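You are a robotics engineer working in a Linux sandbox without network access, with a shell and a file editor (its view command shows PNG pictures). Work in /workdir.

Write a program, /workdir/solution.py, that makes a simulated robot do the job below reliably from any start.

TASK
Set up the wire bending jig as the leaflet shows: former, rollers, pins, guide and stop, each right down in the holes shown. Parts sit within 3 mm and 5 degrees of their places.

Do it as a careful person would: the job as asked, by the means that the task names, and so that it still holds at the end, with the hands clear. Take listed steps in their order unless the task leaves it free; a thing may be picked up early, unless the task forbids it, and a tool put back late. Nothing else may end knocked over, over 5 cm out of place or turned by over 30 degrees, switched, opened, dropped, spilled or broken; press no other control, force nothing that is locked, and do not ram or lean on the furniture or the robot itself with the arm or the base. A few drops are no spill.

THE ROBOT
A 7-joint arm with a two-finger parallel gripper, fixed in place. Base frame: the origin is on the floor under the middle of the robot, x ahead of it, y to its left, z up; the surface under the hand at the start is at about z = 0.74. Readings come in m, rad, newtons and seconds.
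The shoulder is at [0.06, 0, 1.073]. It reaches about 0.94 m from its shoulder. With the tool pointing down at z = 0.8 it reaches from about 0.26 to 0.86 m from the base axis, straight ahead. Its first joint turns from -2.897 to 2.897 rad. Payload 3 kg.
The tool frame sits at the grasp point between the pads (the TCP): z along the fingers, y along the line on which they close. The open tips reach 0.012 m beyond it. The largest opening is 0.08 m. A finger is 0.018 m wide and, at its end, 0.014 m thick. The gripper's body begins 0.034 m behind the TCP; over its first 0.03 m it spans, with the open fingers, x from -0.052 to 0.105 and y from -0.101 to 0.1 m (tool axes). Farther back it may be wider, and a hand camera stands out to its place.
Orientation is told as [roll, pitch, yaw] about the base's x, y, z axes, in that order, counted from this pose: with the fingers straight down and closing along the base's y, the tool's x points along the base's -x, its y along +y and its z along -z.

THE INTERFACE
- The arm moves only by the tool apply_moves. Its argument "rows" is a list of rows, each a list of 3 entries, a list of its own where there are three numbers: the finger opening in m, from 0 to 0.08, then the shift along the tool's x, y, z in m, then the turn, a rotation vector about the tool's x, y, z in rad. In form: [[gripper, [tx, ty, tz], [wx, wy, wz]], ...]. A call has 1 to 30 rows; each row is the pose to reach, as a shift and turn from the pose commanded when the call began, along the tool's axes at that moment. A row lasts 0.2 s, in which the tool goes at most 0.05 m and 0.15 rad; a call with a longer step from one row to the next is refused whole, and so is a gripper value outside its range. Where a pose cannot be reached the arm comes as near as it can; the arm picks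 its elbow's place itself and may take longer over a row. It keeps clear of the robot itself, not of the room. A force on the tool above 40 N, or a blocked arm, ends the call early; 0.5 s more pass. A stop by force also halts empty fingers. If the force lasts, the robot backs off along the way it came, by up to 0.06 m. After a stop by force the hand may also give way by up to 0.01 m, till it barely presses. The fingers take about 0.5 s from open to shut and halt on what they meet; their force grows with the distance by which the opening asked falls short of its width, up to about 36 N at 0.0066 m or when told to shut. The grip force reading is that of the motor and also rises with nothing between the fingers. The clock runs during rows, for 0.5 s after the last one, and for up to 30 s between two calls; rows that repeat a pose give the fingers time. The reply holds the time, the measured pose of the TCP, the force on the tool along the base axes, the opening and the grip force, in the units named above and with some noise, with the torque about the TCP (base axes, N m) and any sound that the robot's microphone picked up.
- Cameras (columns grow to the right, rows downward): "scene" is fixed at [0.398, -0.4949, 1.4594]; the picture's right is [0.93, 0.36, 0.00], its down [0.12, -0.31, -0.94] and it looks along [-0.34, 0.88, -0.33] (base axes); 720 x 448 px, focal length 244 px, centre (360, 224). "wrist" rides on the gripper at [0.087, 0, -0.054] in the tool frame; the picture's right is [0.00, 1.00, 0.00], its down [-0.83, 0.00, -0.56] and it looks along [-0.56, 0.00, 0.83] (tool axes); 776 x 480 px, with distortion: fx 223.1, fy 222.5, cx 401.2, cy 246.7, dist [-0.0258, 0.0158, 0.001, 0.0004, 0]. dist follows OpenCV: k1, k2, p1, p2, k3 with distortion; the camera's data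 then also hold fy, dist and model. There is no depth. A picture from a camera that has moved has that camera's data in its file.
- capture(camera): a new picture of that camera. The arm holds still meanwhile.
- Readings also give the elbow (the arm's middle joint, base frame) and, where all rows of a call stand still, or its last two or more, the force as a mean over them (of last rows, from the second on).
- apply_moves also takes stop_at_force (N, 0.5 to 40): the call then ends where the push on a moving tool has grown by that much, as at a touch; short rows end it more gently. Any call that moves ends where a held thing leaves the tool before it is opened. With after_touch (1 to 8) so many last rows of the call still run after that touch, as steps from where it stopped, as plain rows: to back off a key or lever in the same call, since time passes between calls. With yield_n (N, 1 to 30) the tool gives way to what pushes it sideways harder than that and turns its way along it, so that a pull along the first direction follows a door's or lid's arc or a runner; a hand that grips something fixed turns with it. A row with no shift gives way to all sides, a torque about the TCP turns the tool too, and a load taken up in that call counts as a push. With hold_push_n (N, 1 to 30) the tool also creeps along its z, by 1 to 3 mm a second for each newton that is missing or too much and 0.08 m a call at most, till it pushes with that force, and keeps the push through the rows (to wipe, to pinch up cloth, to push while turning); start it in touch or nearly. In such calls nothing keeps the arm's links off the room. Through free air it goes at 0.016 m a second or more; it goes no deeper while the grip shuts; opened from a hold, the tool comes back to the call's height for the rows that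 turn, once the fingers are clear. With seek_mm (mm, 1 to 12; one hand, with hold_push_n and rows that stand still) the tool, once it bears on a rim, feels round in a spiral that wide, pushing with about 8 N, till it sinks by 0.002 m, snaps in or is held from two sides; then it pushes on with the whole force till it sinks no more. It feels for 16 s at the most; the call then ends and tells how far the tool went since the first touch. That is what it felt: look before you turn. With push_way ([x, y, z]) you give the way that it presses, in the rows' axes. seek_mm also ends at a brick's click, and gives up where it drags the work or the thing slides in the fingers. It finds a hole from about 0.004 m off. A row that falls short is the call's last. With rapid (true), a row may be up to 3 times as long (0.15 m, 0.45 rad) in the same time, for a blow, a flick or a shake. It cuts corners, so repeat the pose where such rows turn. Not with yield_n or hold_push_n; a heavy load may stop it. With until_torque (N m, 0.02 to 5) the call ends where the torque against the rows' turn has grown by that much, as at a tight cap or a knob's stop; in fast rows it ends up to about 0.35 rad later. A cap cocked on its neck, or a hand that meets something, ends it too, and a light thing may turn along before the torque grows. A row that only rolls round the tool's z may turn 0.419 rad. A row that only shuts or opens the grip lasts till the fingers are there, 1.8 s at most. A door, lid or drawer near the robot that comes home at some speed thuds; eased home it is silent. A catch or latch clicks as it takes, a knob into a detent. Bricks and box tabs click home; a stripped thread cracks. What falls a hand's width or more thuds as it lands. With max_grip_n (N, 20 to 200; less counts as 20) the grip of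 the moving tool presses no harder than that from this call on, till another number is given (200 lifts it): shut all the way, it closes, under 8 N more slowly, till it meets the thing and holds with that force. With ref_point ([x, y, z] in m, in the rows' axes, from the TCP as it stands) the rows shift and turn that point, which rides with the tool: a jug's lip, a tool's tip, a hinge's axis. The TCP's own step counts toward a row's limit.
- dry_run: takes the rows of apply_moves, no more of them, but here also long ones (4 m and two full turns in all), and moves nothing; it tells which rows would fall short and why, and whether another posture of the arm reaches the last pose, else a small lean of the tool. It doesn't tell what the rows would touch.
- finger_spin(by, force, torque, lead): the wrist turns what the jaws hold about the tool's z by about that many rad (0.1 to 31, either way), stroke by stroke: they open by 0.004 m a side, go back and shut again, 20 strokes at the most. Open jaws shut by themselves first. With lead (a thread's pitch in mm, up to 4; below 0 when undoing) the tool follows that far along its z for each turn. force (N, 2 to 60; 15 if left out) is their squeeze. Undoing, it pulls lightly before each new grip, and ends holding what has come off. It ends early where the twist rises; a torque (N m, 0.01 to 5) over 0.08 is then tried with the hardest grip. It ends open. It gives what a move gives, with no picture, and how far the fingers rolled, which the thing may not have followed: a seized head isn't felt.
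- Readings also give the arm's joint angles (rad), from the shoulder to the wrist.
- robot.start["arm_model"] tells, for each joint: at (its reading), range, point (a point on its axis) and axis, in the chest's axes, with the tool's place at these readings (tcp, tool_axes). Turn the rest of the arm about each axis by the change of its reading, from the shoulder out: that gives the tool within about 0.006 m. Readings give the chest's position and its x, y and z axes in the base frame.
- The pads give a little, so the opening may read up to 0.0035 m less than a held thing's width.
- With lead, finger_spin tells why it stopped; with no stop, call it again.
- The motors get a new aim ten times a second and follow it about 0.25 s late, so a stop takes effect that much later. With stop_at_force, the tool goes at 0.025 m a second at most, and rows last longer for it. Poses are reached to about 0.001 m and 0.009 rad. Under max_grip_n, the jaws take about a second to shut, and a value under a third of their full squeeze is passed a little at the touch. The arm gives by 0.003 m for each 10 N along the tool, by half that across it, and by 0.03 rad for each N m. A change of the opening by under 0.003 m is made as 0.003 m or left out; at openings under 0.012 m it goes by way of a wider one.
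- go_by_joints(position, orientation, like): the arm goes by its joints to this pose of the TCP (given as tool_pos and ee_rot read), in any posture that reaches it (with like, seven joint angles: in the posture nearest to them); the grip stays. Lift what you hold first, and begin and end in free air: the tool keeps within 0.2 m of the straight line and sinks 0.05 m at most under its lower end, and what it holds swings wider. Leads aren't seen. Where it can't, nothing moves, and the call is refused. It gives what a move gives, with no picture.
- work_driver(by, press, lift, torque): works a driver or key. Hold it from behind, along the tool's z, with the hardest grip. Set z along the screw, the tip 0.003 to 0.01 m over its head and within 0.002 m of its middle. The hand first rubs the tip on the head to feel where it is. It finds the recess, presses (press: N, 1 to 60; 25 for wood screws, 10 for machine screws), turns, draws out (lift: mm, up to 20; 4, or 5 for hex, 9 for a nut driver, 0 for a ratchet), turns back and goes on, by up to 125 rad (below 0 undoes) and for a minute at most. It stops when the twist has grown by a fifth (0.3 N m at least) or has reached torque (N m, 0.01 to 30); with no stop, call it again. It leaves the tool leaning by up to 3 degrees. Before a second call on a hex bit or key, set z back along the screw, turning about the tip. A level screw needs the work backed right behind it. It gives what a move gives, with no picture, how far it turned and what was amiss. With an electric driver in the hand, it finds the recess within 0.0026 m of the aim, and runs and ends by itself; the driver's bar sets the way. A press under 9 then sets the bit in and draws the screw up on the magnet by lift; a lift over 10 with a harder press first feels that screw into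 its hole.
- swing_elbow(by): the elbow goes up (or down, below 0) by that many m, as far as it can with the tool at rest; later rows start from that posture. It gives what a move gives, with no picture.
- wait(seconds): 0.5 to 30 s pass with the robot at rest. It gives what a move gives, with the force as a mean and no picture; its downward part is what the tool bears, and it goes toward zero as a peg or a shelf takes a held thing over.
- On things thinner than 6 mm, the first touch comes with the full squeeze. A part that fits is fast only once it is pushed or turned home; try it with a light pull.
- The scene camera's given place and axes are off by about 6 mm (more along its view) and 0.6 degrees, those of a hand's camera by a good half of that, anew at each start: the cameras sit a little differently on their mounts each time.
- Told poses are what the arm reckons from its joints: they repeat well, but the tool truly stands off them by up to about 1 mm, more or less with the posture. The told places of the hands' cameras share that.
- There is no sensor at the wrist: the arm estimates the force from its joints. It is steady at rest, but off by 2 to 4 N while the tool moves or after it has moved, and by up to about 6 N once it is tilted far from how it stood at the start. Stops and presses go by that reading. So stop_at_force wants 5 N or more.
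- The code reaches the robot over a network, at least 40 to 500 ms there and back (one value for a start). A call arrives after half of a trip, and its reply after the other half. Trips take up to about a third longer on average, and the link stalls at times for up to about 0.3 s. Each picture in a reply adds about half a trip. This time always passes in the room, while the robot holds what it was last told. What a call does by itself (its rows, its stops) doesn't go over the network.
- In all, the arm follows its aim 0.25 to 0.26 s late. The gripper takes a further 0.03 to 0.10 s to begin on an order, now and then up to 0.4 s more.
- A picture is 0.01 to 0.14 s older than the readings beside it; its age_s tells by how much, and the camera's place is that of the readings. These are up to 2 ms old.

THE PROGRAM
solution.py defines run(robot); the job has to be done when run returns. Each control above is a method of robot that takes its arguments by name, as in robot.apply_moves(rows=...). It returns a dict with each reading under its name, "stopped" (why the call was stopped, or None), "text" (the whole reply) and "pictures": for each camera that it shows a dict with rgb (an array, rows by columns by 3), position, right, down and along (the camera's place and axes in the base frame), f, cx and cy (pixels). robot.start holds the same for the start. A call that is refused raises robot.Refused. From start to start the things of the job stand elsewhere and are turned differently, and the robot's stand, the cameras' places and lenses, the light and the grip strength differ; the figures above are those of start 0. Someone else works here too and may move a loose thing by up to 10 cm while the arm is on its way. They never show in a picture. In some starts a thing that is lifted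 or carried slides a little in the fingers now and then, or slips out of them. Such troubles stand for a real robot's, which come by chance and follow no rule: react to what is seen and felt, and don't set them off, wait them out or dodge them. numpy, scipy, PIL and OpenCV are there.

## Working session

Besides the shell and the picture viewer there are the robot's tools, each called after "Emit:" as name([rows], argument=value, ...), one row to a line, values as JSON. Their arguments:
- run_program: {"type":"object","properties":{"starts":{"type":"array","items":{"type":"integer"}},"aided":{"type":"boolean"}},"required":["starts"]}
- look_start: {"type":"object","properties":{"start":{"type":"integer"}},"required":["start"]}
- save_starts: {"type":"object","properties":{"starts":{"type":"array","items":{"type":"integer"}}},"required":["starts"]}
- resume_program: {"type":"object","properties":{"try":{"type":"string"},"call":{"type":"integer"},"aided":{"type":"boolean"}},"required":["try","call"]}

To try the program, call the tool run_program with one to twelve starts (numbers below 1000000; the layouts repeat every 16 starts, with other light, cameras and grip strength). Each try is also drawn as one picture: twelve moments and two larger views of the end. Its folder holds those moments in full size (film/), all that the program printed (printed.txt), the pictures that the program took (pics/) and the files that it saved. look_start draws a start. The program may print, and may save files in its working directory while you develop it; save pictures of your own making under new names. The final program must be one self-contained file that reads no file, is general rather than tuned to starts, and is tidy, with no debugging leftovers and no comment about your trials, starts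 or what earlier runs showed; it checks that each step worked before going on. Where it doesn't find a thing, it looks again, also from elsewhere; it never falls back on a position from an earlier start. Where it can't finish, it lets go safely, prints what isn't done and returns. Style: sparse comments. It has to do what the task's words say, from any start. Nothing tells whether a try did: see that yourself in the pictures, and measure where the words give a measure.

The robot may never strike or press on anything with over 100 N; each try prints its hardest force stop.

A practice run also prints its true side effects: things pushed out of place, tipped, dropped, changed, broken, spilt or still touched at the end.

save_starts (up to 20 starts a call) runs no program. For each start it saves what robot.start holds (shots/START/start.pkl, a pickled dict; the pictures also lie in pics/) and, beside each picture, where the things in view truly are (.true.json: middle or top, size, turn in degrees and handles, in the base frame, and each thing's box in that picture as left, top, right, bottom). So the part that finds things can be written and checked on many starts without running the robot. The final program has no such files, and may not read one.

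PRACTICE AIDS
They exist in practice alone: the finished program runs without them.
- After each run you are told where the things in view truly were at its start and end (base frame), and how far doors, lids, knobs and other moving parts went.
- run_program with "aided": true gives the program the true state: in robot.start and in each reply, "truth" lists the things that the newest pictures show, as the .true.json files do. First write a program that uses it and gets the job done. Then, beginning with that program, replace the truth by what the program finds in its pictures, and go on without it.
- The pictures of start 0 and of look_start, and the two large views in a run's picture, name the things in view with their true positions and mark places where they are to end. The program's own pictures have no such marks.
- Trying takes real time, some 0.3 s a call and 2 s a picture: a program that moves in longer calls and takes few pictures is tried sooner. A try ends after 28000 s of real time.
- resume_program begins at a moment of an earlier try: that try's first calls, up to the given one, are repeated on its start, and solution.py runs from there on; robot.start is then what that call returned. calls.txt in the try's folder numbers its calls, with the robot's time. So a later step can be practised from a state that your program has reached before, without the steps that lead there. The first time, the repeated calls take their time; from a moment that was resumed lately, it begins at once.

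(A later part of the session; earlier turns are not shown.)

View /workdir/v/wrist1.png

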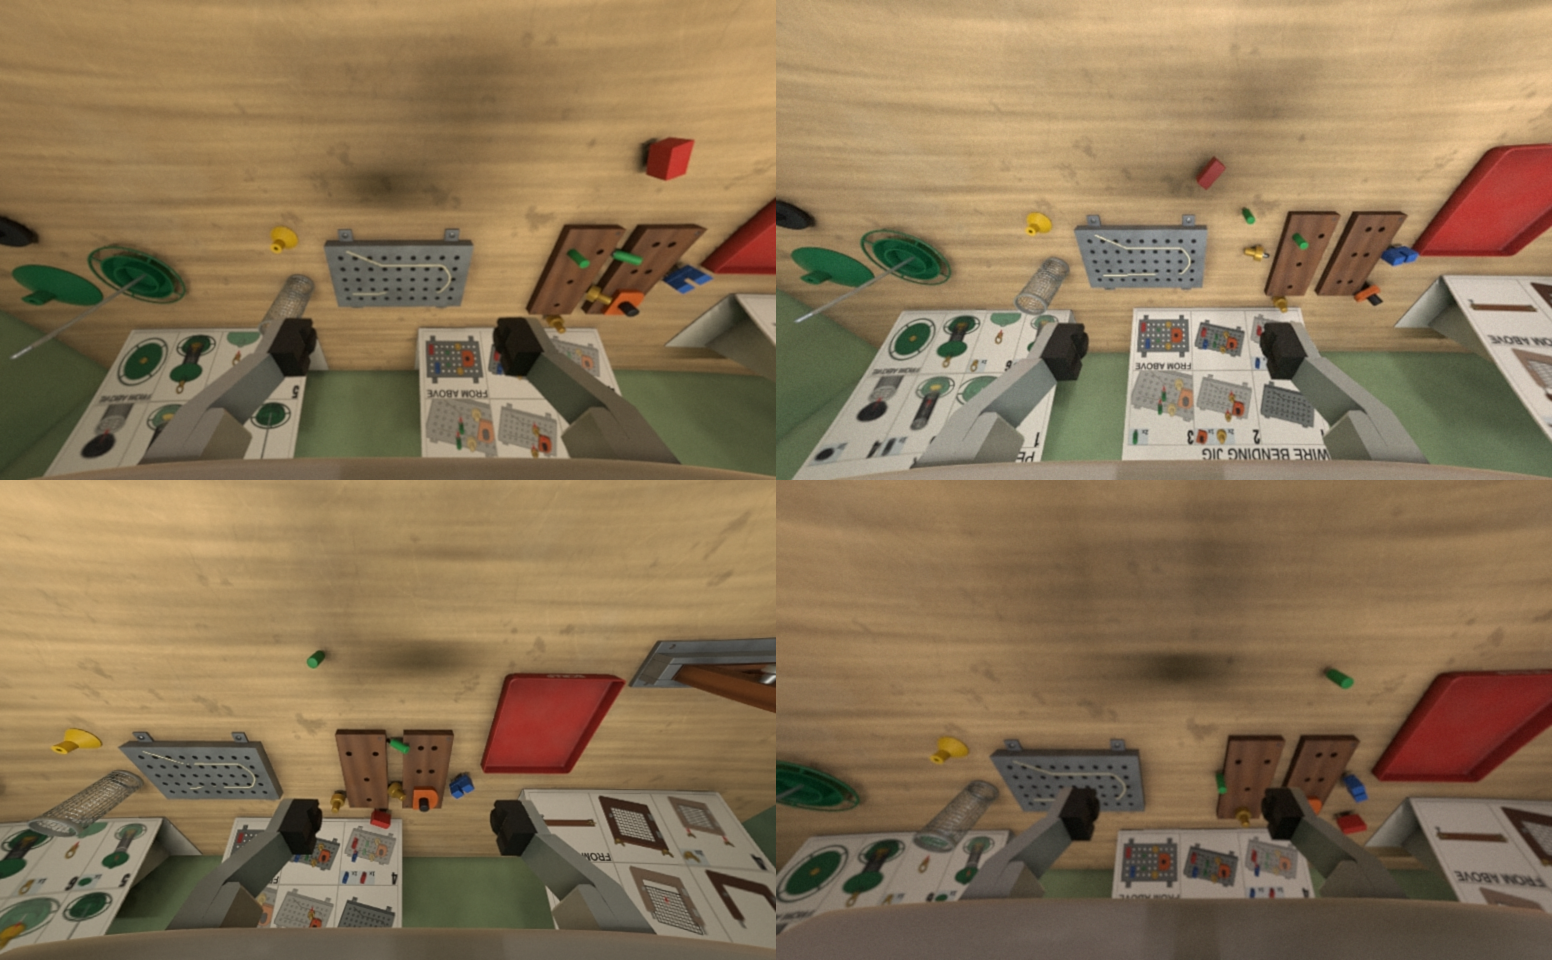

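View /workdir/v/wrist2.png

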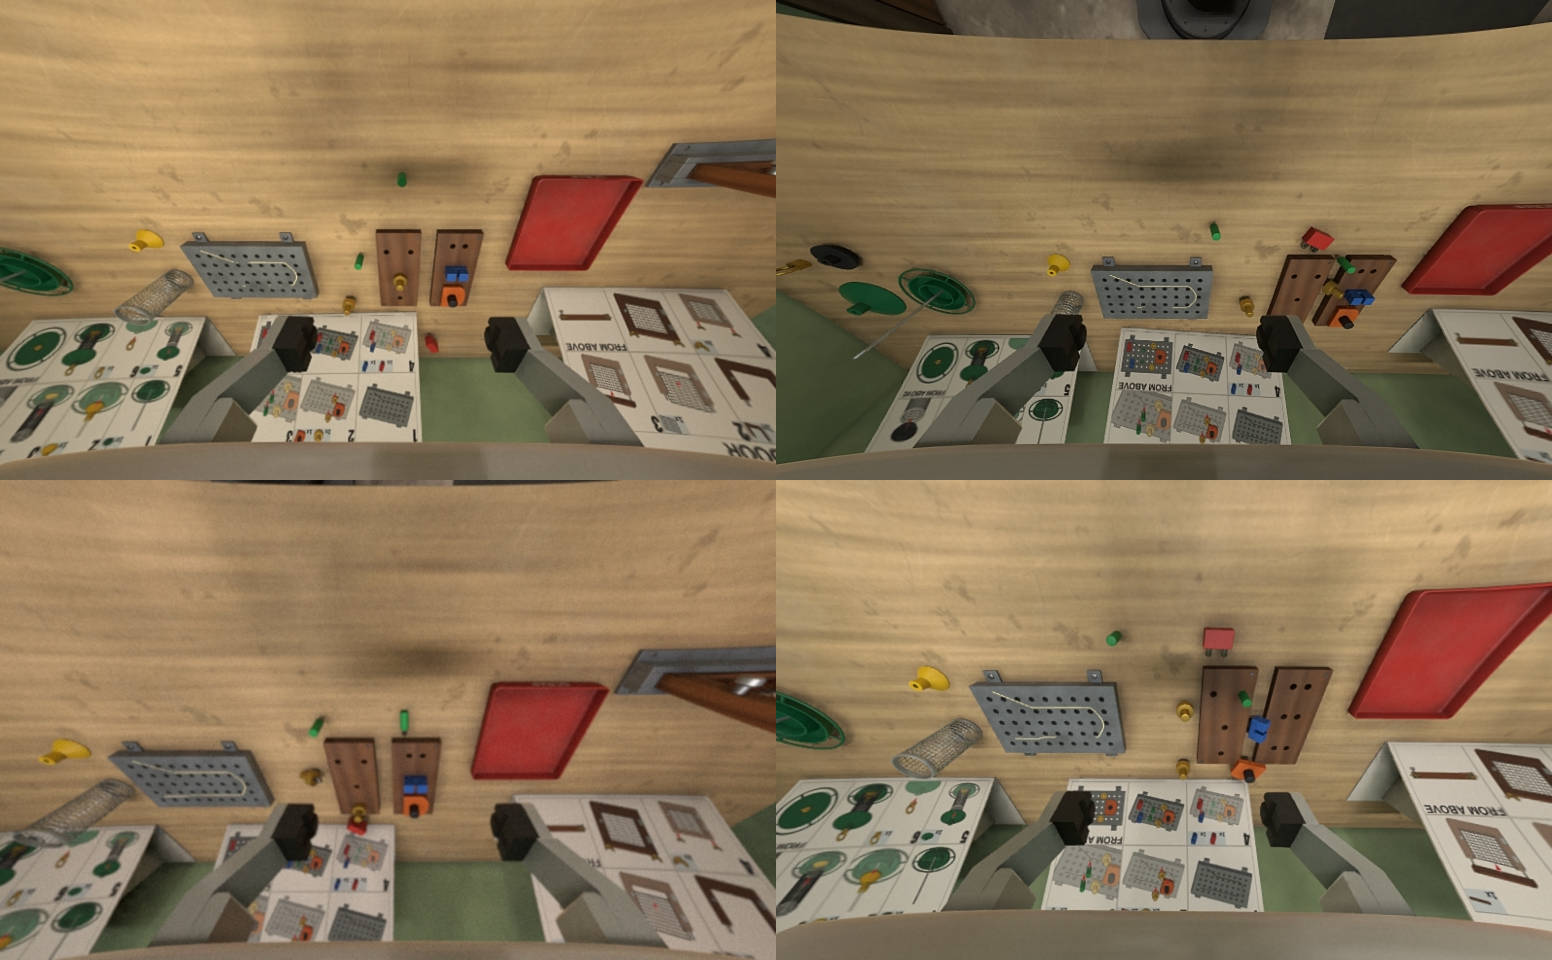

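View /workdir/v/wrist3.png

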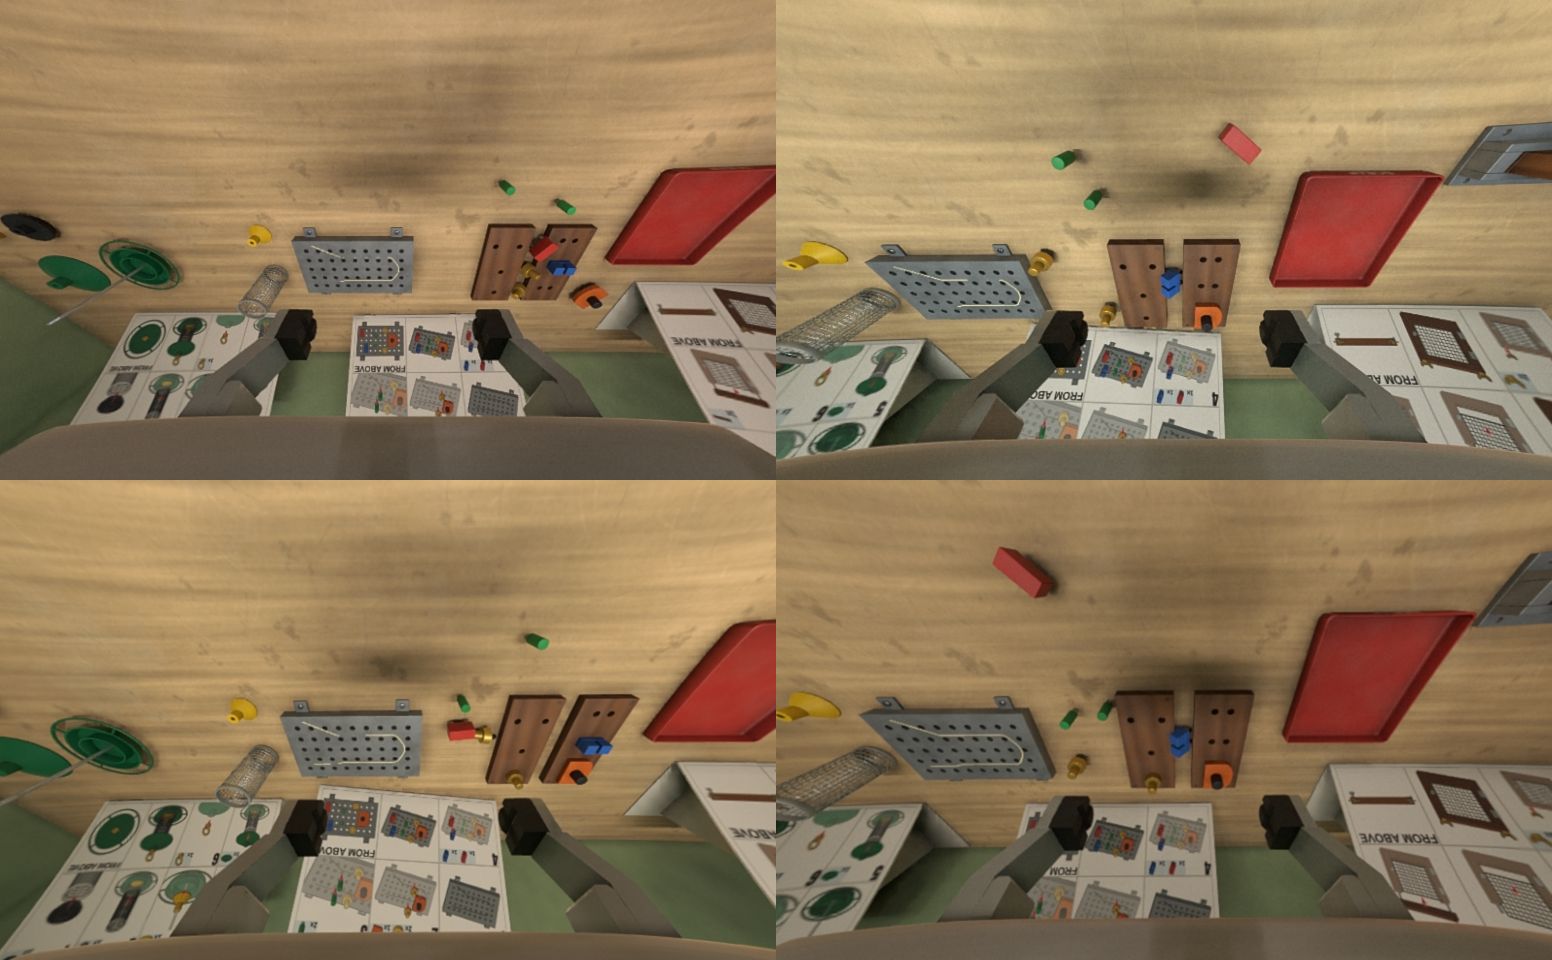

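View /workdir/runs/002_start2/pics/000_wrist.png

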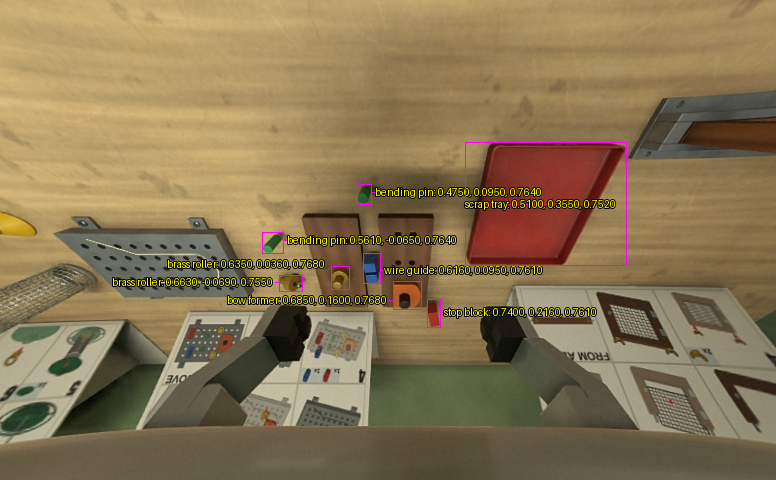

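```bash
cd /workdir; mkdir -p dev; cat > dev/base.py <<'EOF'
import math, pickle
import numpy as np, cv2
from scipy.spatial.transform import Rotation as Rot
R0 = np.diag([-1.0, 1.0, -1.0])
def rpy(r,p,y): return Rot.from_euler('xyz',[r,p,y]).as_matrix()@R0
class Arm:
    def __init__(s, robot):
        s.r=robot; s.last=robot.start
        s.p=np.array(s.last['tool_pos']); s.R=rpy(*s.last['ee_rot']); s.g=0.08
    def go(s,p,R=None,g=None,step=0.045,astep=0.13,hold=0,**kw):
        R=s.R if R is None else R
        g=s.g if g is None else g
        p=np.array(p,float)
        d=s.R.T@(p-s.p); w=Rot.from_matrix(s.R.T@R).as_rotvec()
        n=max(1,int(math.ceil(max(np.linalg.norm(d)/step,np.linalg.norm(w)/astep))))
        rows=[[g,list(d*k/n),list(w*k/n)] for k in range(1,n+1)]
        rows+= [rows[-1]]*hold
        o=s.r.apply_moves(rows=rows,**kw)
        s.p,s.R,s.g=p,R,g; s.last=o
        return o
EOF
cat dev/base.py > solution.py; cat >> solution.py <<'EOF'
def run(robot):
    a=Arm(robot)
    def show(o): print(o['text'], list(o.get('pictures',{}).keys()), [k for k in o.keys()]); print()
    # start 2: plate near (0.62,-0.22)
    o=a.go([0.62,-0.22,0.95],rpy(0,0,0)); show(o)
    o=robot.capture(camera='wrist'); show(o)
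    o=a.go([0.56,-0.22,0.86],rpy(0,0.5,0)); show(o)
    o=robot.capture(camera='wrist')
    o=a.go([0.68,-0.08,0.90],rpy(0,-0.2,0)); show(o)
    o=robot.capture(camera='wrist')
    o=a.go([0.72,-0.12,0.88],rpy(0,-0.2,0)); show(o)
    o=robot.capture(camera='wrist')
    o=a.go([0.66,-0.07,0.83],rpy(0,0,0)); show(o)
    o=robot.capture(camera='wrist')
    o=a.go([0.66,0.10,0.83],rpy(0,0,0)); show(o)
    o=robot.capture(camera='wrist')
    o=a.go([0.70,0.18,0.83],rpy(0,0,0)); show(o)
    o=robot.capture(camera='wrist')
EOF
```

```text
(no output)
```

Emit:
run_program(starts=[2], aided=true)

```text
start 2: the program ran to its end; ended at 16 s after 14 calls; force stops 0; side effects: none; picture: runs/003_start2/film.png
truly, at the start (base frame, m): bow former middle [0.685, 0.16, 0.768], turned -90.0 degrees; brass roller middle [0.663, -0.069, 0.755], turned 169.0 degrees; brass roller middle [0.635, 0.036, 0.768], turned -90.0 degrees; bending pin middle [0.475, 0.095, 0.764], turned -71.0 degrees; bending pin middle [0.561, -0.065, 0.764], turned 153.0 degrees; wire guide middle [0.616, 0.095, 0.761], turned 4.0 degrees; stop block middle [0.74, 0.216, 0.761], turned -168.0 degrees; scrap tray middle [0.51, 0.355, 0.752], turned -90.0 degrees
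truly, at the end (base frame, m): bow former middle [0.685, 0.16, 0.768], turned -90.0 degrees; brass roller middle [0.663, -0.069, 0.755], turned 169.0 degrees; brass roller middle [0.635, 0.036, 0.768], turned -90.0 degrees; bending pin middle [0.475, 0.095, 0.764], turned -71.0 degrees; bending pin middle [0.561, -0.065, 0.764], turned 153.0 degrees; wire guide middle [0.616, 0.095, 0.761], turned 4.0 degrees; stop block middle [0.74, 0.216, 0.761], turned -168.0 degrees; scrap tray middle [0.51, 0.355, 0.752], turned -90.0 degrees; bending jig leaflet middle [0.858, -0.122, 0.873], turned -89.0 degrees; hutch door leaflet middle [0.774, 0.59, 0.873], turned -90.0 degrees
: [-0.07, 0.21, -0.14]
grip_width: 0.08
grasp_force: 0.0
joint angles: [0.038, 0.55, -0.229, 1.887, 0.286, 0.543, -0.377]
elbow: [0.2941, -0.0099, 1.3009]
joints allow a turn about the tool's z of: [2.793, -4.014]
chest position: [-0.0002, -0.0001, 1.073]
chest axes: [[1.0, 0.0, 0.0001], [0.0, 1.0, 0.0], [-0.0001, 0.0, 1.0]] [] ['stopped', 'text', 't', 'tool_pos', 'ee_rot', 'ft_force', 'torque', 'grip_width', 'grasp_force', 'joint angles', 'elbow', "joints allow a turn about the tool's z of", 'chest position', 'chest axes', 'truth', 'pictures']

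t: 11.8
tool_pos: [0.6595, -0.0706, 0.8297]
ee_rot: [-0.002, 0.0, -0.003]
ft_force: [1.7, -0.1, -0.3]
torque: [0.28, 0.16, 0.12]
grip_width: 0.08
grasp_force: 0.1
joint angles: [0.134, 0.541, -0.251, 2.009, 0.22, 0.618, -0.258]
elbow: [0.2921, 0.0109, 1.303]
joints allow a turn about the tool's z of: [2.793, -4.189]
chest position: [-0.0002, -0.0001, 1.073]
chest axes: [[1.0, 0.0, 0.0001], [0.0, 1.0, 0.0], [-0.0001, 0.0, 1.0]] [] ['stopped', 'text', 't', 'tool_pos', 'ee_rot', 'ft_force', 'torque', 'grip_width', 'grasp_force', 'joint angles', 'elbow', "joints allow a turn about the tool's z of", 'chest position', 'chest axes', 'truth', 'pictures']

t: 13.7
tool_pos: [0.6596, 0.0994, 0.8298]
ee_rot: [-0.002, 0.002, 0.0]
ft_force: [2.5, -1.3, 0.8]
torque: [0.2, 0.29, -0.03]
grip_width: 0.08
grasp_force: 0.1
joint angles: [0.367, 0.543, -0.204, 1.993, 0.176, 0.623, 0.049]
elbow: [0.2832, 0.0681, 1.3021]
joints allow a turn about the tool's z of: [2.443, -4.363]
chest position: [-0.0001, -0.0001, 1.073]
chest axes: [[1.0, 0.0, 0.0], [0.0, 1.0, 0.0], [0.0, 0.0, 1.0]] [] ['stopped', 'text', 't', 'tool_pos', 'ee_rot', 'ft_force', 'torque', 'grip_width', 'grasp_force', 'joint angles', 'elbow', "joints allow a turn about the tool's z of", 'chest position', 'chest axes', 'truth', 'pictures']

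t: 15.3
tool_pos: [0.7001, 0.18, 0.8299]
ee_rot: [-0.002, 0.004, 0.0]
ft_force: [0.3, -1.5, 0.8]
torque: [0.14, -0.01, 0.01]
grip_width: 0.08
grasp_force: 0.0
joint angles: [0.463, 0.684, -0.208, 1.74, 0.192, 0.742, 0.157]
elbow: [0.3019, 0.1018, 1.2671]
joints allow a turn about the tool's z of: [2.269, -4.363]
chest position: [-0.0002, -0.0001, 1.073]
chest axes: [[1.0, 0.0, 0.0], [0.0, 1.0, 0.0], [0.0, 0.0, 1.0]] [] ['stopped', 'text', 't', 'tool_pos', 'ee_rot', 'ft_force', 'torque', 'grip_width', 'grasp_force', 'joint angles', 'elbow', "joints allow a turn about the tool's z of", 'chest position', 'chest axes', 'truth', 'pictures']
```

```bash
cd /workdir; ls -R runs/003_start2; cat runs/003_start2/calls.txt; head -50 runs/003_start2/printed.txt; cat runs/003_start2/pics/002*.json
```

```text
runs/003_start2:
calls.txt
film
film.png
pics
printed.txt
solution.py

runs/003_start2/film:
00_0s.png
01_0s.png
02_6s.png
03_6s.png
04_6s.png
05_6s.png
06_12s.png
07_12s.png
08_12s.png
09_12s.png
10_16s.png
11_16s.png

runs/003_start2/pics:
000_scene.json
000_scene.png
000_wrist.json
000_wrist.png
002_wrist.json
002_wrist.png
005_wrist.json
005_wrist.png
007_wrist.json
007_wrist.png
009_wrist.json
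009_wrist.png
012_wrist.json
012_wrist.png
014_wrist.json
014_wrist.png
016_wrist.json
016_wrist.png
1 3.4 s apply_moves
2 3.7 s capture
3 6.1 s apply_moves
4 6.4 s capture
5 8.5 s apply_moves
6 8.7 s capture
7 10.0 s apply_moves
8 10.3 s capture
9 11.8 s apply_moves
10 12.1 s capture
11 13.7 s apply_moves
12 14.0 s capture
13 15.3 s apply_moves
14 15.6 s capture
t: 3.4
tool_pos: [0.6201, -0.2186, 0.9503]
ee_rot: [0.0, -0.001, 0.0]
ft_force: [1.3, 0.4, 1.1]
torque: [-0.14, 0.11, -0.15]
grip_width: 0.08
grasp_force: 0.1
joint angles: [-0.028, 0.316, -0.363, 1.998, 0.147, 0.85, -0.471]
elbow: [0.231, -0.034, 1.3489]
joints allow a turn about the tool's z of: [2.967, -3.316]
chest position: [0.0, -0.0001, 1.073]
chest axes: [[1.0, 0.0, -0.0001], [0.0, 1.0, 0.0], [0.0001, 0.0, 1.0]] [] ['stopped', 'text', 't', 'tool_pos', 'ee_rot', 'ft_force', 'torque', 'grip_width', 'grasp_force', 'joint angles', 'elbow', "joints allow a turn about the tool's z of", 'chest position', 'chest axes', 'truth', 'pictures']

taken ['wrist'] ['stopped', 'text', 'taken', 'truth', 'pictures']

t: 6.1
tool_pos: [0.5595, -0.2204, 0.86]
ee_rot: [0.004, 0.503, 0.002]
ft_force: [-0.8, 2.9, 1.8]
torque: [-0.2, 0.09, 0.14]
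grip_width: 0.08
grasp_force: 0.0
joint angles: [-0.023, 0.578, -0.375, 1.831, 0.021, 1.237, -0.403]
elbow: [0.296, -0.036, 1.296]
joints allow a turn about the tool's z of: [2.967, -3.491]
chest position: [-0.0001, -0.0001, 1.073]
chest axes: [[1.0, 0.0, 0.0], [0.0, 1.0, 0.0], [0.0, 0.0, 1.0]] [] ['stopped', 'text', 't', 'tool_pos', 'ee_rot', 'ft_force', 'torque', 'grip_width', 'grasp_force', 'joint angles', 'elbow', "joints allow a turn about the tool's z of", 'chest position', 'chest axes', 'truth', 'pictures']

t: 8.5
tool_pos: [0.6801, -0.0797, 0.9006]
ee_rot: [-0.003, -0.196, -0.002]
ft_force: [-0.1, -1.3, 0.9]
torque: [0.04, -0.14, -0.03]
grip_width: 0.08
grasp_force: 0.1
joint angles: [0.101, 0.394, -0.229, 2.08, 0.22, 0.49, -0.284]
elbow: [0.256, 0.0009, 1.334]
joints allow a turn about the tool's z of: [2.793, -4.189]
chest position: [-0.0001, -0.0001, 1.073]
chest axes: [[1.0, 0.0, 0.0], [0.0, 1.0, 0.0], [0.0, 0.0, 1.0]] [] ['stopped', 'text', 't', 'tool_pos', 'ee_rot', 'ft_force', 'torque', 'grip_width', 'grasp_force', 'joint angles', 'elbow', "joints allow a turn about the tool's z of", 'chest position', 'chest axes', 'truth', 'pictures']

t: 10.0
tool_pos: [0.7204, -0.119, 0.88]
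ee_rot: [0.0, -0.194, 0.0]
ft_force: [-0.1, 1.0, 0.3]
torque: [-0.07, 0.21, -0.14]
grip_width: 0.08
grasp_force: 0.0
joint angles: [0.038, 0.55, -0.229, 1.887, 0.286, 0.543, -0.377]
elbow: [0.2941, -0.0099, 1.3009]
{"position": [0.5332, -0.2188, 1.0058], "right": [0.0005, 1.0, 0.0001], "down": [0.8272, -0.0005, 0.562], "along": [0.562, -0.0002, -0.8272], "f": 223.1, "cx": 401.2, "cy": 246.7, "fy": 222.5, "dist": [-0.0258, 0.0158, 0.001, 0.0004, 0], "model": "radial", "age_s": 0.032}
```

View /workdir/runs/003_start2/film.png

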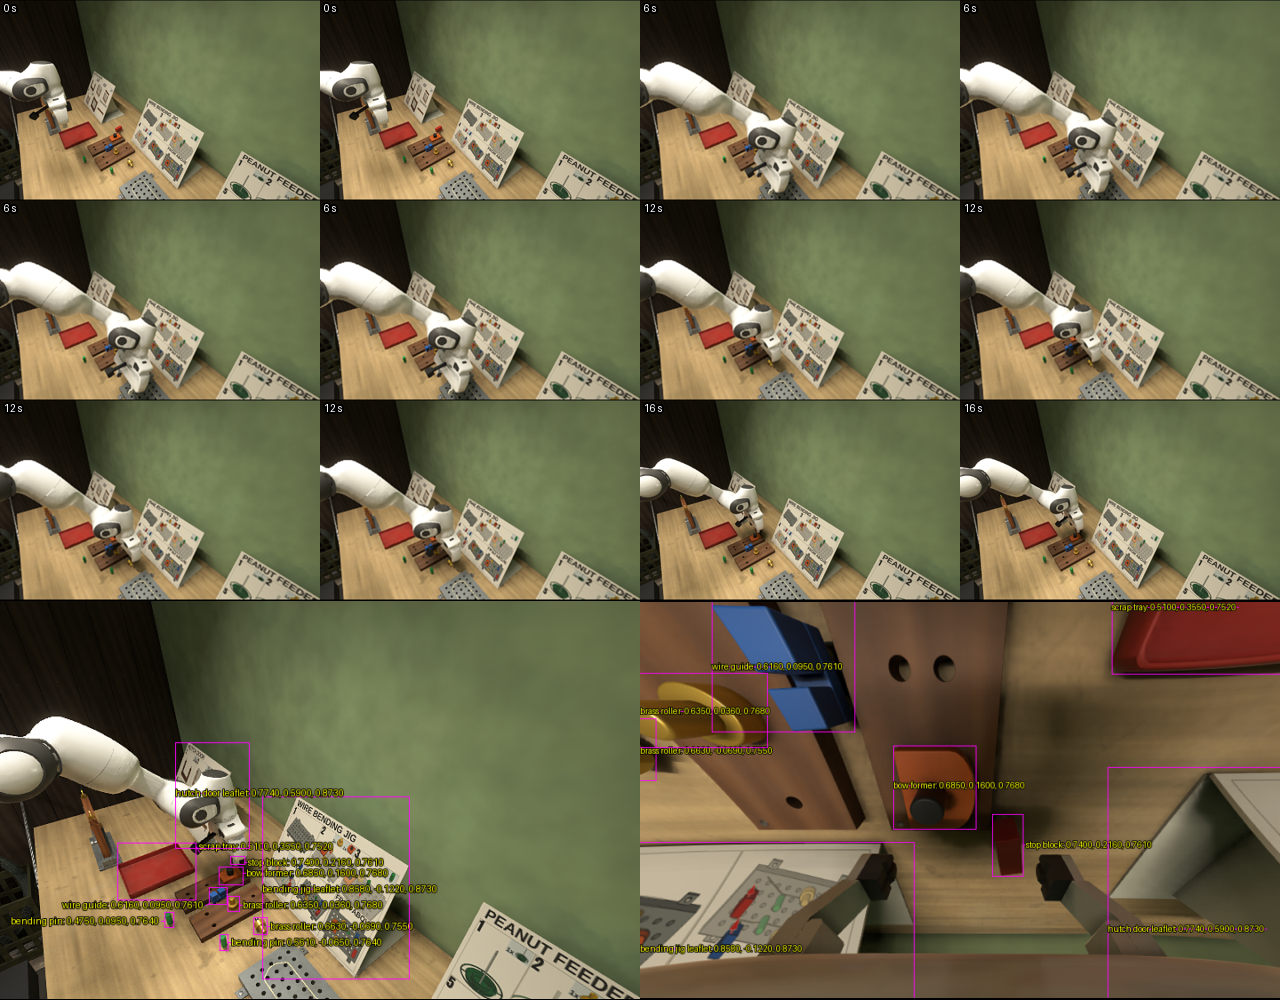

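```bash
cd /workdir; cat > dev/mos.py <<'EOF'
import sys,cv2,numpy as np
out=sys.argv[1]; cols=int(sys.argv[2]); sc=float(sys.argv[3]); fs=sys.argv[4:]
ims=[]
for f in fs:
    im=cv2.imread(f)
    if sc!=1: im=cv2.resize(im,None,fx=sc,fy=sc,interpolation=cv2.INTER_CUBIC if sc>1 else cv2.INTER_AREA)
    cv2.putText(im,f.split('/')[-1][:-4],(4,14),0,0.45,(255,255,255),1)
    ims.append(im)
h=max(i.shape[0] for i in ims); w=max(i.shape[1] for i in ims)
ims=[cv2.copyMakeBorder(i,0,h-i.shape[0],0,w-i.shape[1],0) for i in ims]
while len(ims)%cols: ims.append(ims[0]*0)
cv2.imwrite(out,np.vstack([np.hstack(ims[i:i+cols]) for i in range(0,len(ims),cols)]))
EOF
P=runs/003_start2/pics; python3 dev/mos.py v/a.png 2 1 $P/002_wrist.png $P/005_wrist.png $P/012_wrist.png $P/014_wrist.png
python3 -c "
import cv2
im=cv2.imread('$P/009_wrist.png'); im=cv2.rotate(im,cv2.ROTATE_180); cv2.imwrite('v/b.png',cv2.resize(im,None,fx=2,fy=2,interpolation=cv2.INTER_CUBIC))"
```

```text
(no output)
```

View /workdir/v/a.png

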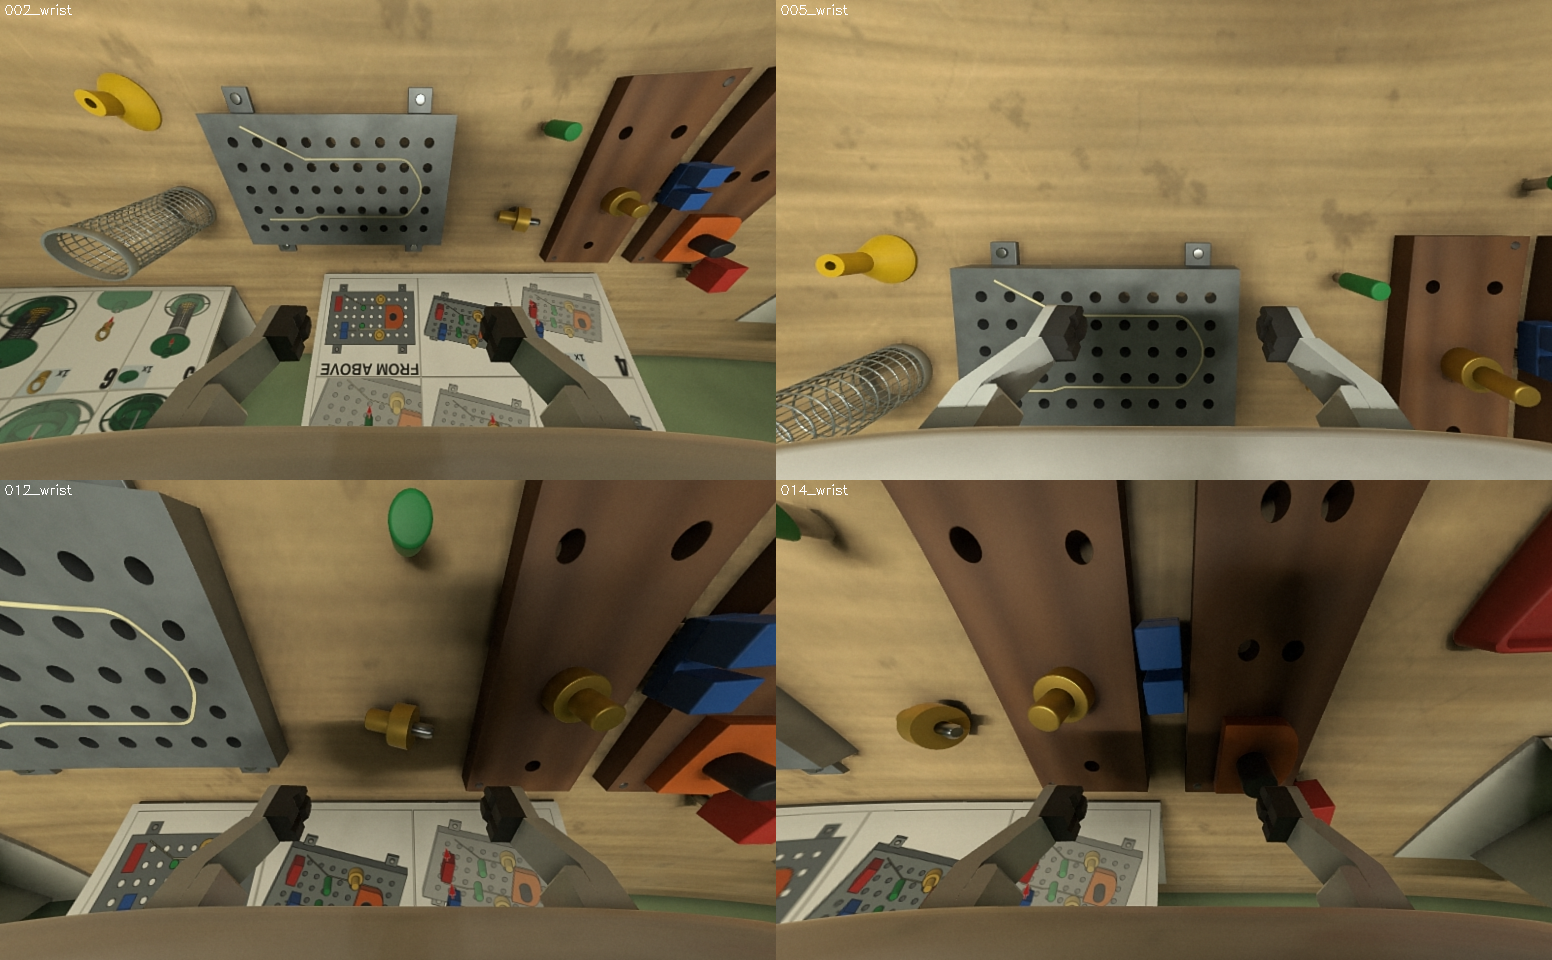

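View /workdir/v/b.png

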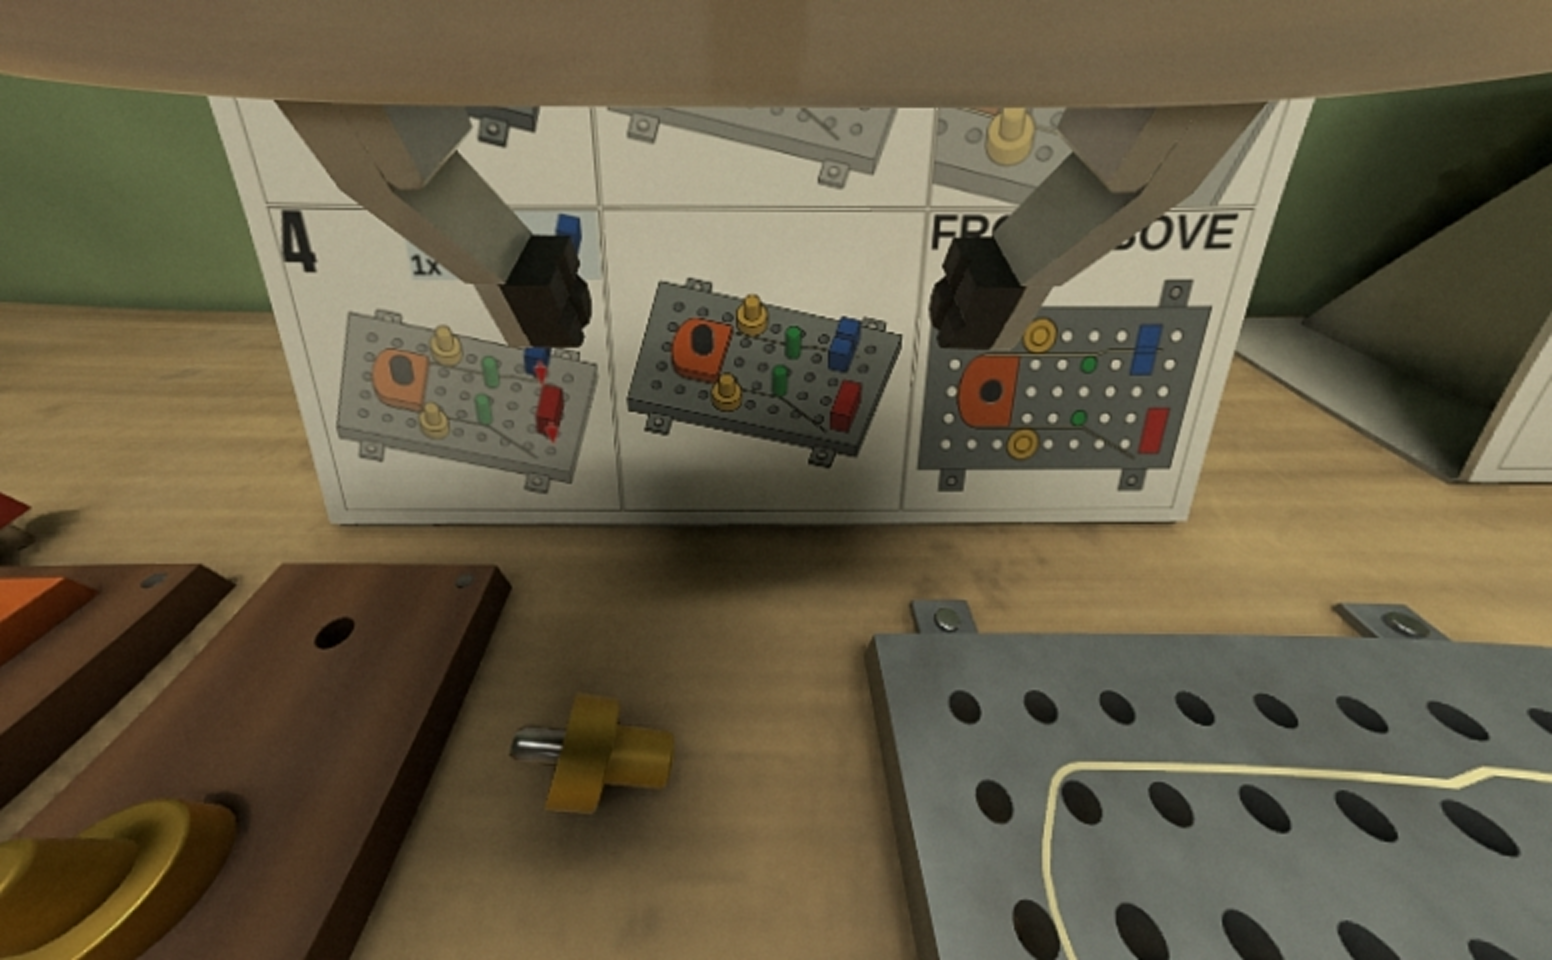

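```bash
cd /workdir; cat dev/base.py > solution.py; cat >> solution.py <<'EOF'
def run(robot):
    a=Arm(robot)
    def show(o): print(o['tool_pos'],o['ee_rot'],o['joint angles'],o['stopped'])
    o=a.go([0.66,-0.12,1.02],rpy(0,-0.7,0)); show(o)
    o=robot.capture(camera='wrist')
    o=a.go([0.72,-0.12,1.0],rpy(0,-0.9,0)); show(o)
    o=robot.capture(camera='wrist')
    o=a.go([0.55,-0.3,1.2],rpy(0,0,-0.6)); show(o)
    c=robot.start['pictures']['scene']
    P=c['position']+0.33*c['along']; P[2]-=0.06
    for pitch,yaw in [(0,-0.69),(0,-0.69+1.57),(0,-0.69-1.57)]:
        o=a.go(P,rpy(0,pitch,yaw),hold=1); show(o)
        o=robot.capture(camera='scene')
    R=np.array([c['right'],c['along'],c['down']]).T
    if np.linalg.det(R)<0: R[:,0]*=-1
    print(R)
    o=a.go(P,rpy(0,0,-0.69)); show(o)
    o=a.go(P+[0,0,0.0],R,hold=1); show(o)
    o=robot.capture(camera='scene')
    o=a.go(P,R@Rot.from_rotvec([0,0,1.57]).as_matrix(),hold=1); show(o)
    o=robot.capture(camera='scene')
    o=a.go(P,R@Rot.from_rotvec([0,0,1.57]).as_matrix(),g=0.0,hold=5); show(o)
    o=robot.capture(camera='scene')
    o=robot.capture(camera='wrist')
    print(robot.dry_run(rows=[[0.08,[0,0,0.5],[0,0,0]]]))
EOF
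python3 -c "
import pickle,numpy as np
for s in range(16):
    d=pickle.load(open(f'shots/{s}/start.pkl','rb')); w=d['pictures']['wrist']
    print(s,w['f'],w['fy'],w['cx'],w['cy'],w['dist'],np.round(w['position']-d['tool_pos'],4),w['along'],w['right'])
"
```

```text
0 223.1 222.5 401.2 246.7 [-0.0258  0.0158  0.001   0.0004  0.    ] [-0.0866 -0.0001  0.0555] [ 5.623e-01 -2.000e-04 -8.269e-01] [-9.e-04  1.e+00 -8.e-04]
1 223.1 222.5 401.2 246.7 [-0.0258  0.0158  0.001   0.0004  0.    ] [-0.0866  0.0001  0.0557] [ 5.627e-01 -4.000e-04 -8.266e-01] [ 2.e-04  1.e+00 -3.e-04]
2 223.1 222.5 401.2 246.7 [-0.0258  0.0158  0.001   0.0004  0.    ] [-0.0865  0.0001  0.0555] [ 5.621e-01 -3.000e-04 -8.270e-01] [8.e-04 1.e+00 2.e-04]
3 223.1 222.5 401.2 246.7 [-0.0258  0.0158  0.001   0.0004  0.    ] [-0.0864  0.      0.0554] [ 0.5605  0.001  -0.8282] [-1.5e-03  1.0e+00  2.0e-04]
4 223.1 222.5 401.2 246.7 [-0.0258  0.0158  0.001   0.0004  0.    ] [-0.0863 -0.0002  0.0561] [ 0.5591  0.0019 -0.8292] [-0.0014  1.      0.0013]
5 223.1 222.5 401.2 246.7 [-0.0258  0.0158  0.001   0.0004  0.    ] [-0.0868 -0.0002  0.0556] [ 5.623e-01 -3.000e-04 -8.269e-01] [-0.0013  1.     -0.0012]
6 223.1 222.5 401.2 246.7 [-0.0258  0.0158  0.001   0.0004  0.    ] [-0.0866 -0.0001  0.055 ] [ 5.622e-01 -3.000e-04 -8.270e-01] [ 4.e-04  1.e+00 -1.e-04]
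7 223.1 222.5 401.2 246.7 [-0.0258  0.0158  0.001   0.0004  0.    ] [-0.0866 -0.0001  0.0553] [ 0.5629  0.001  -0.8265] [-4.e-04  1.e+00  8.e-04]
8 223.1 222.5 401.2 246.7 [-0.0258  0.0158  0.001   0.0004  0.    ] [-0.0865 -0.0003  0.0559] [ 0.5614 -0.001  -0.8276] [ 1.3e-03  1.0e+00 -4.0e-04]
9 223.1 222.5 401.2 246.7 [-0.0258  0.0158  0.001   0.0004  0.    ] [-0.0866  0.0002  0.0554] [ 0.5611  0.0014 -0.8278] [5.0e-04 1.0e+00 1.9e-03]
10 223.1 222.5 401.2 246.7 [-0.0258  0.0158  0.001   0.0004  0.    ] [-0.0862  0.0003  0.0561] [ 0.5608 -0.0024 -0.8279] [ 0.0024  1.     -0.0013]
11 223.1 222.5 401.2 246.7 [-0.0258  0.0158  0.001   0.0004  0.    ] [-0.0865 -0.0002  0.0557] [ 0.5633  0.0009 -0.8263] [-0.     1.     0.001]
12 223.1 222.5 401.2 246.7 [-0.0258  0.0158  0.001   0.0004  0.    ] [-0.0866  0.      0.0553] [ 0.5624 -0.0012 -0.8269] [ 9.e-04  1.e+00 -7.e-04]
13 223.1 222.5 401.2 246.7 [-0.0258  0.0158  0.001   0.0004  0.    ] [-0.0865  0.0002  0.0559] [ 0.5633  0.0009 -0.8262] [-1.e-03  1.e+00  4.e-04]
14 223.1 222.5 401.2 246.7 [-0.0258  0.0158  0.001   0.0004  0.    ] [-0.0863  0.0002  0.0557] [ 5.612e-01  1.000e-04 -8.277e-01] [0.0015 1.     0.0011]
15 223.1 222.5 401.2 246.7 [-0.0258  0.0158  0.001   0.0004  0.    ] [-0.0868  0.0004  0.0551] [ 5.618e-01  2.000e-04 -8.273e-01] [-1.e-03  1.e+00 -4.e-04]
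```

Emit:
run_program(starts=[2])

```text
start 2: the program ran to its end; ended at 35 s after 20 calls; force stops 0; side effects: none; picture: runs/004_start2/film.png
truly, at the start (base frame, m): bow former middle [0.685, 0.16, 0.768], turned -90.0 degrees; brass roller middle [0.663, -0.069, 0.755], turned 169.0 degrees; brass roller middle [0.635, 0.036, 0.768], turned -90.0 degrees; bending pin middle [0.475, 0.095, 0.764], turned -71.0 degrees; bending pin middle [0.561, -0.065, 0.764], turned 153.0 degrees; wire guide middle [0.616, 0.095, 0.761], turned 4.0 degrees; stop block middle [0.74, 0.216, 0.761], turned -168.0 degrees; scrap tray middle [0.51, 0.355, 0.752], turned -90.0 degrees
truly, at the end (base frame, m): bow former middle [0.685, 0.16, 0.768], turned -90.0 degrees; brass roller middle [0.663, -0.069, 0.755], turned 169.0 degrees; brass roller middle [0.635, 0.036, 0.768], turned -90.0 degrees; bending pin middle [0.475, 0.095, 0.764], turned -71.0 degrees; bending pin middle [0.561, -0.065, 0.764], turned 153.0 degrees; wire guide middle [0.616, 0.095, 0.761], turned 4.0 degrees; stop block middle [0.74, 0.216, 0.761], turned -168.0 degrees
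[0.6603, -0.12, 1.0198] [0.0, -0.695, 0.003] [0.241, 0.117, -0.347, 2.281, 1.049, 0.113, -1.105] None
[0.7202, -0.1192, 0.9996] [0.002, -0.899, 0.002] [0.017, 0.325, -0.106, 1.96, 1.991, 0.096, -2.019] None
[0.551, -0.3001, 1.1995] [0.0, -0.003, -0.6] [-0.038, 0.044, -0.524, 1.691, 0.023, 1.408, 0.037] None
[0.5871, -0.4247, 1.2719] [0.002, 0.002, -0.688] [-0.442, 0.648, -0.545, 0.653, 0.339, 1.899, -0.093] None
[0.5871, -0.4238, 1.2719] [-0.002, 0.0, 0.883] [-0.517, 0.6, -0.339, 0.696, 0.197, 1.864, -1.625] None
[0.5871, -0.4242, 1.2724] [0.0, 0.003, -2.262] [-0.4, 0.658, -0.644, 0.66, 0.401, 1.902, 1.463] None
[[-0.771   0.5549 -0.3127]
 [ 0.6369  0.6717 -0.3785]
 [-0.     -0.4909 -0.8712]]
[0.587, -0.424, 1.2718] [0.002, 0.004, -0.689] [-0.482, 0.627, -0.436, 0.667, 0.265, 1.887, -0.07] None
[0.5875, -0.4242, 1.2722] [-0.513, 0.003, -0.693] [-0.164, 0.644, -0.705, 0.801, -0.115, 1.787, -0.089] None
[0.587, -0.4239, 1.2719] [-0.005, -0.515, -2.26] [-0.079, 0.693, -0.911, 0.81, 0.019, 1.782, 1.429] None
[0.587, -0.4239, 1.2718] [-0.007, -0.515, -2.258] [-0.079, 0.693, -0.909, 0.81, 0.019, 1.782, 1.428] None
{'stopped': None, 'text': 'every row is in reach', 'every row is in reach': '', 'pictures': {}}
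```

```bash
cd /workdir; P=runs/004_start2/pics; ls $P | grep png; python3 -c "
import cv2,glob,numpy as np
fs=sorted(glob.glob('$P/*_scene.png'))[1:]
ims=[cv2.resize(cv2.imread(f)[24:344,180:540],None,fx=1.5,fy=1.5,interpolation=cv2.INTER_CUBIC) for f in fs]
cv2.imwrite('v/a.png',np.vstack([np.hstack(ims[:3]),np.hstack(ims[3:6])]))
fs=sorted(glob.glob('$P/*_wrist.png'))[1:]
im=cv2.rotate(cv2.imread(fs[1]),cv2.ROTATE_180); cv2.imwrite('v/b.png',cv2.resize(im[100:,100:650],None,fx=2.6,fy=2.6,interpolation=cv2.INTER_CUBIC))"
```

```text
000_scene.png
000_wrist.png
002_wrist.png
004_wrist.png
008_scene.png
010_scene.png
013_scene.png
017_scene.png
019_scene.png
021_scene.png
022_wrist.png
```

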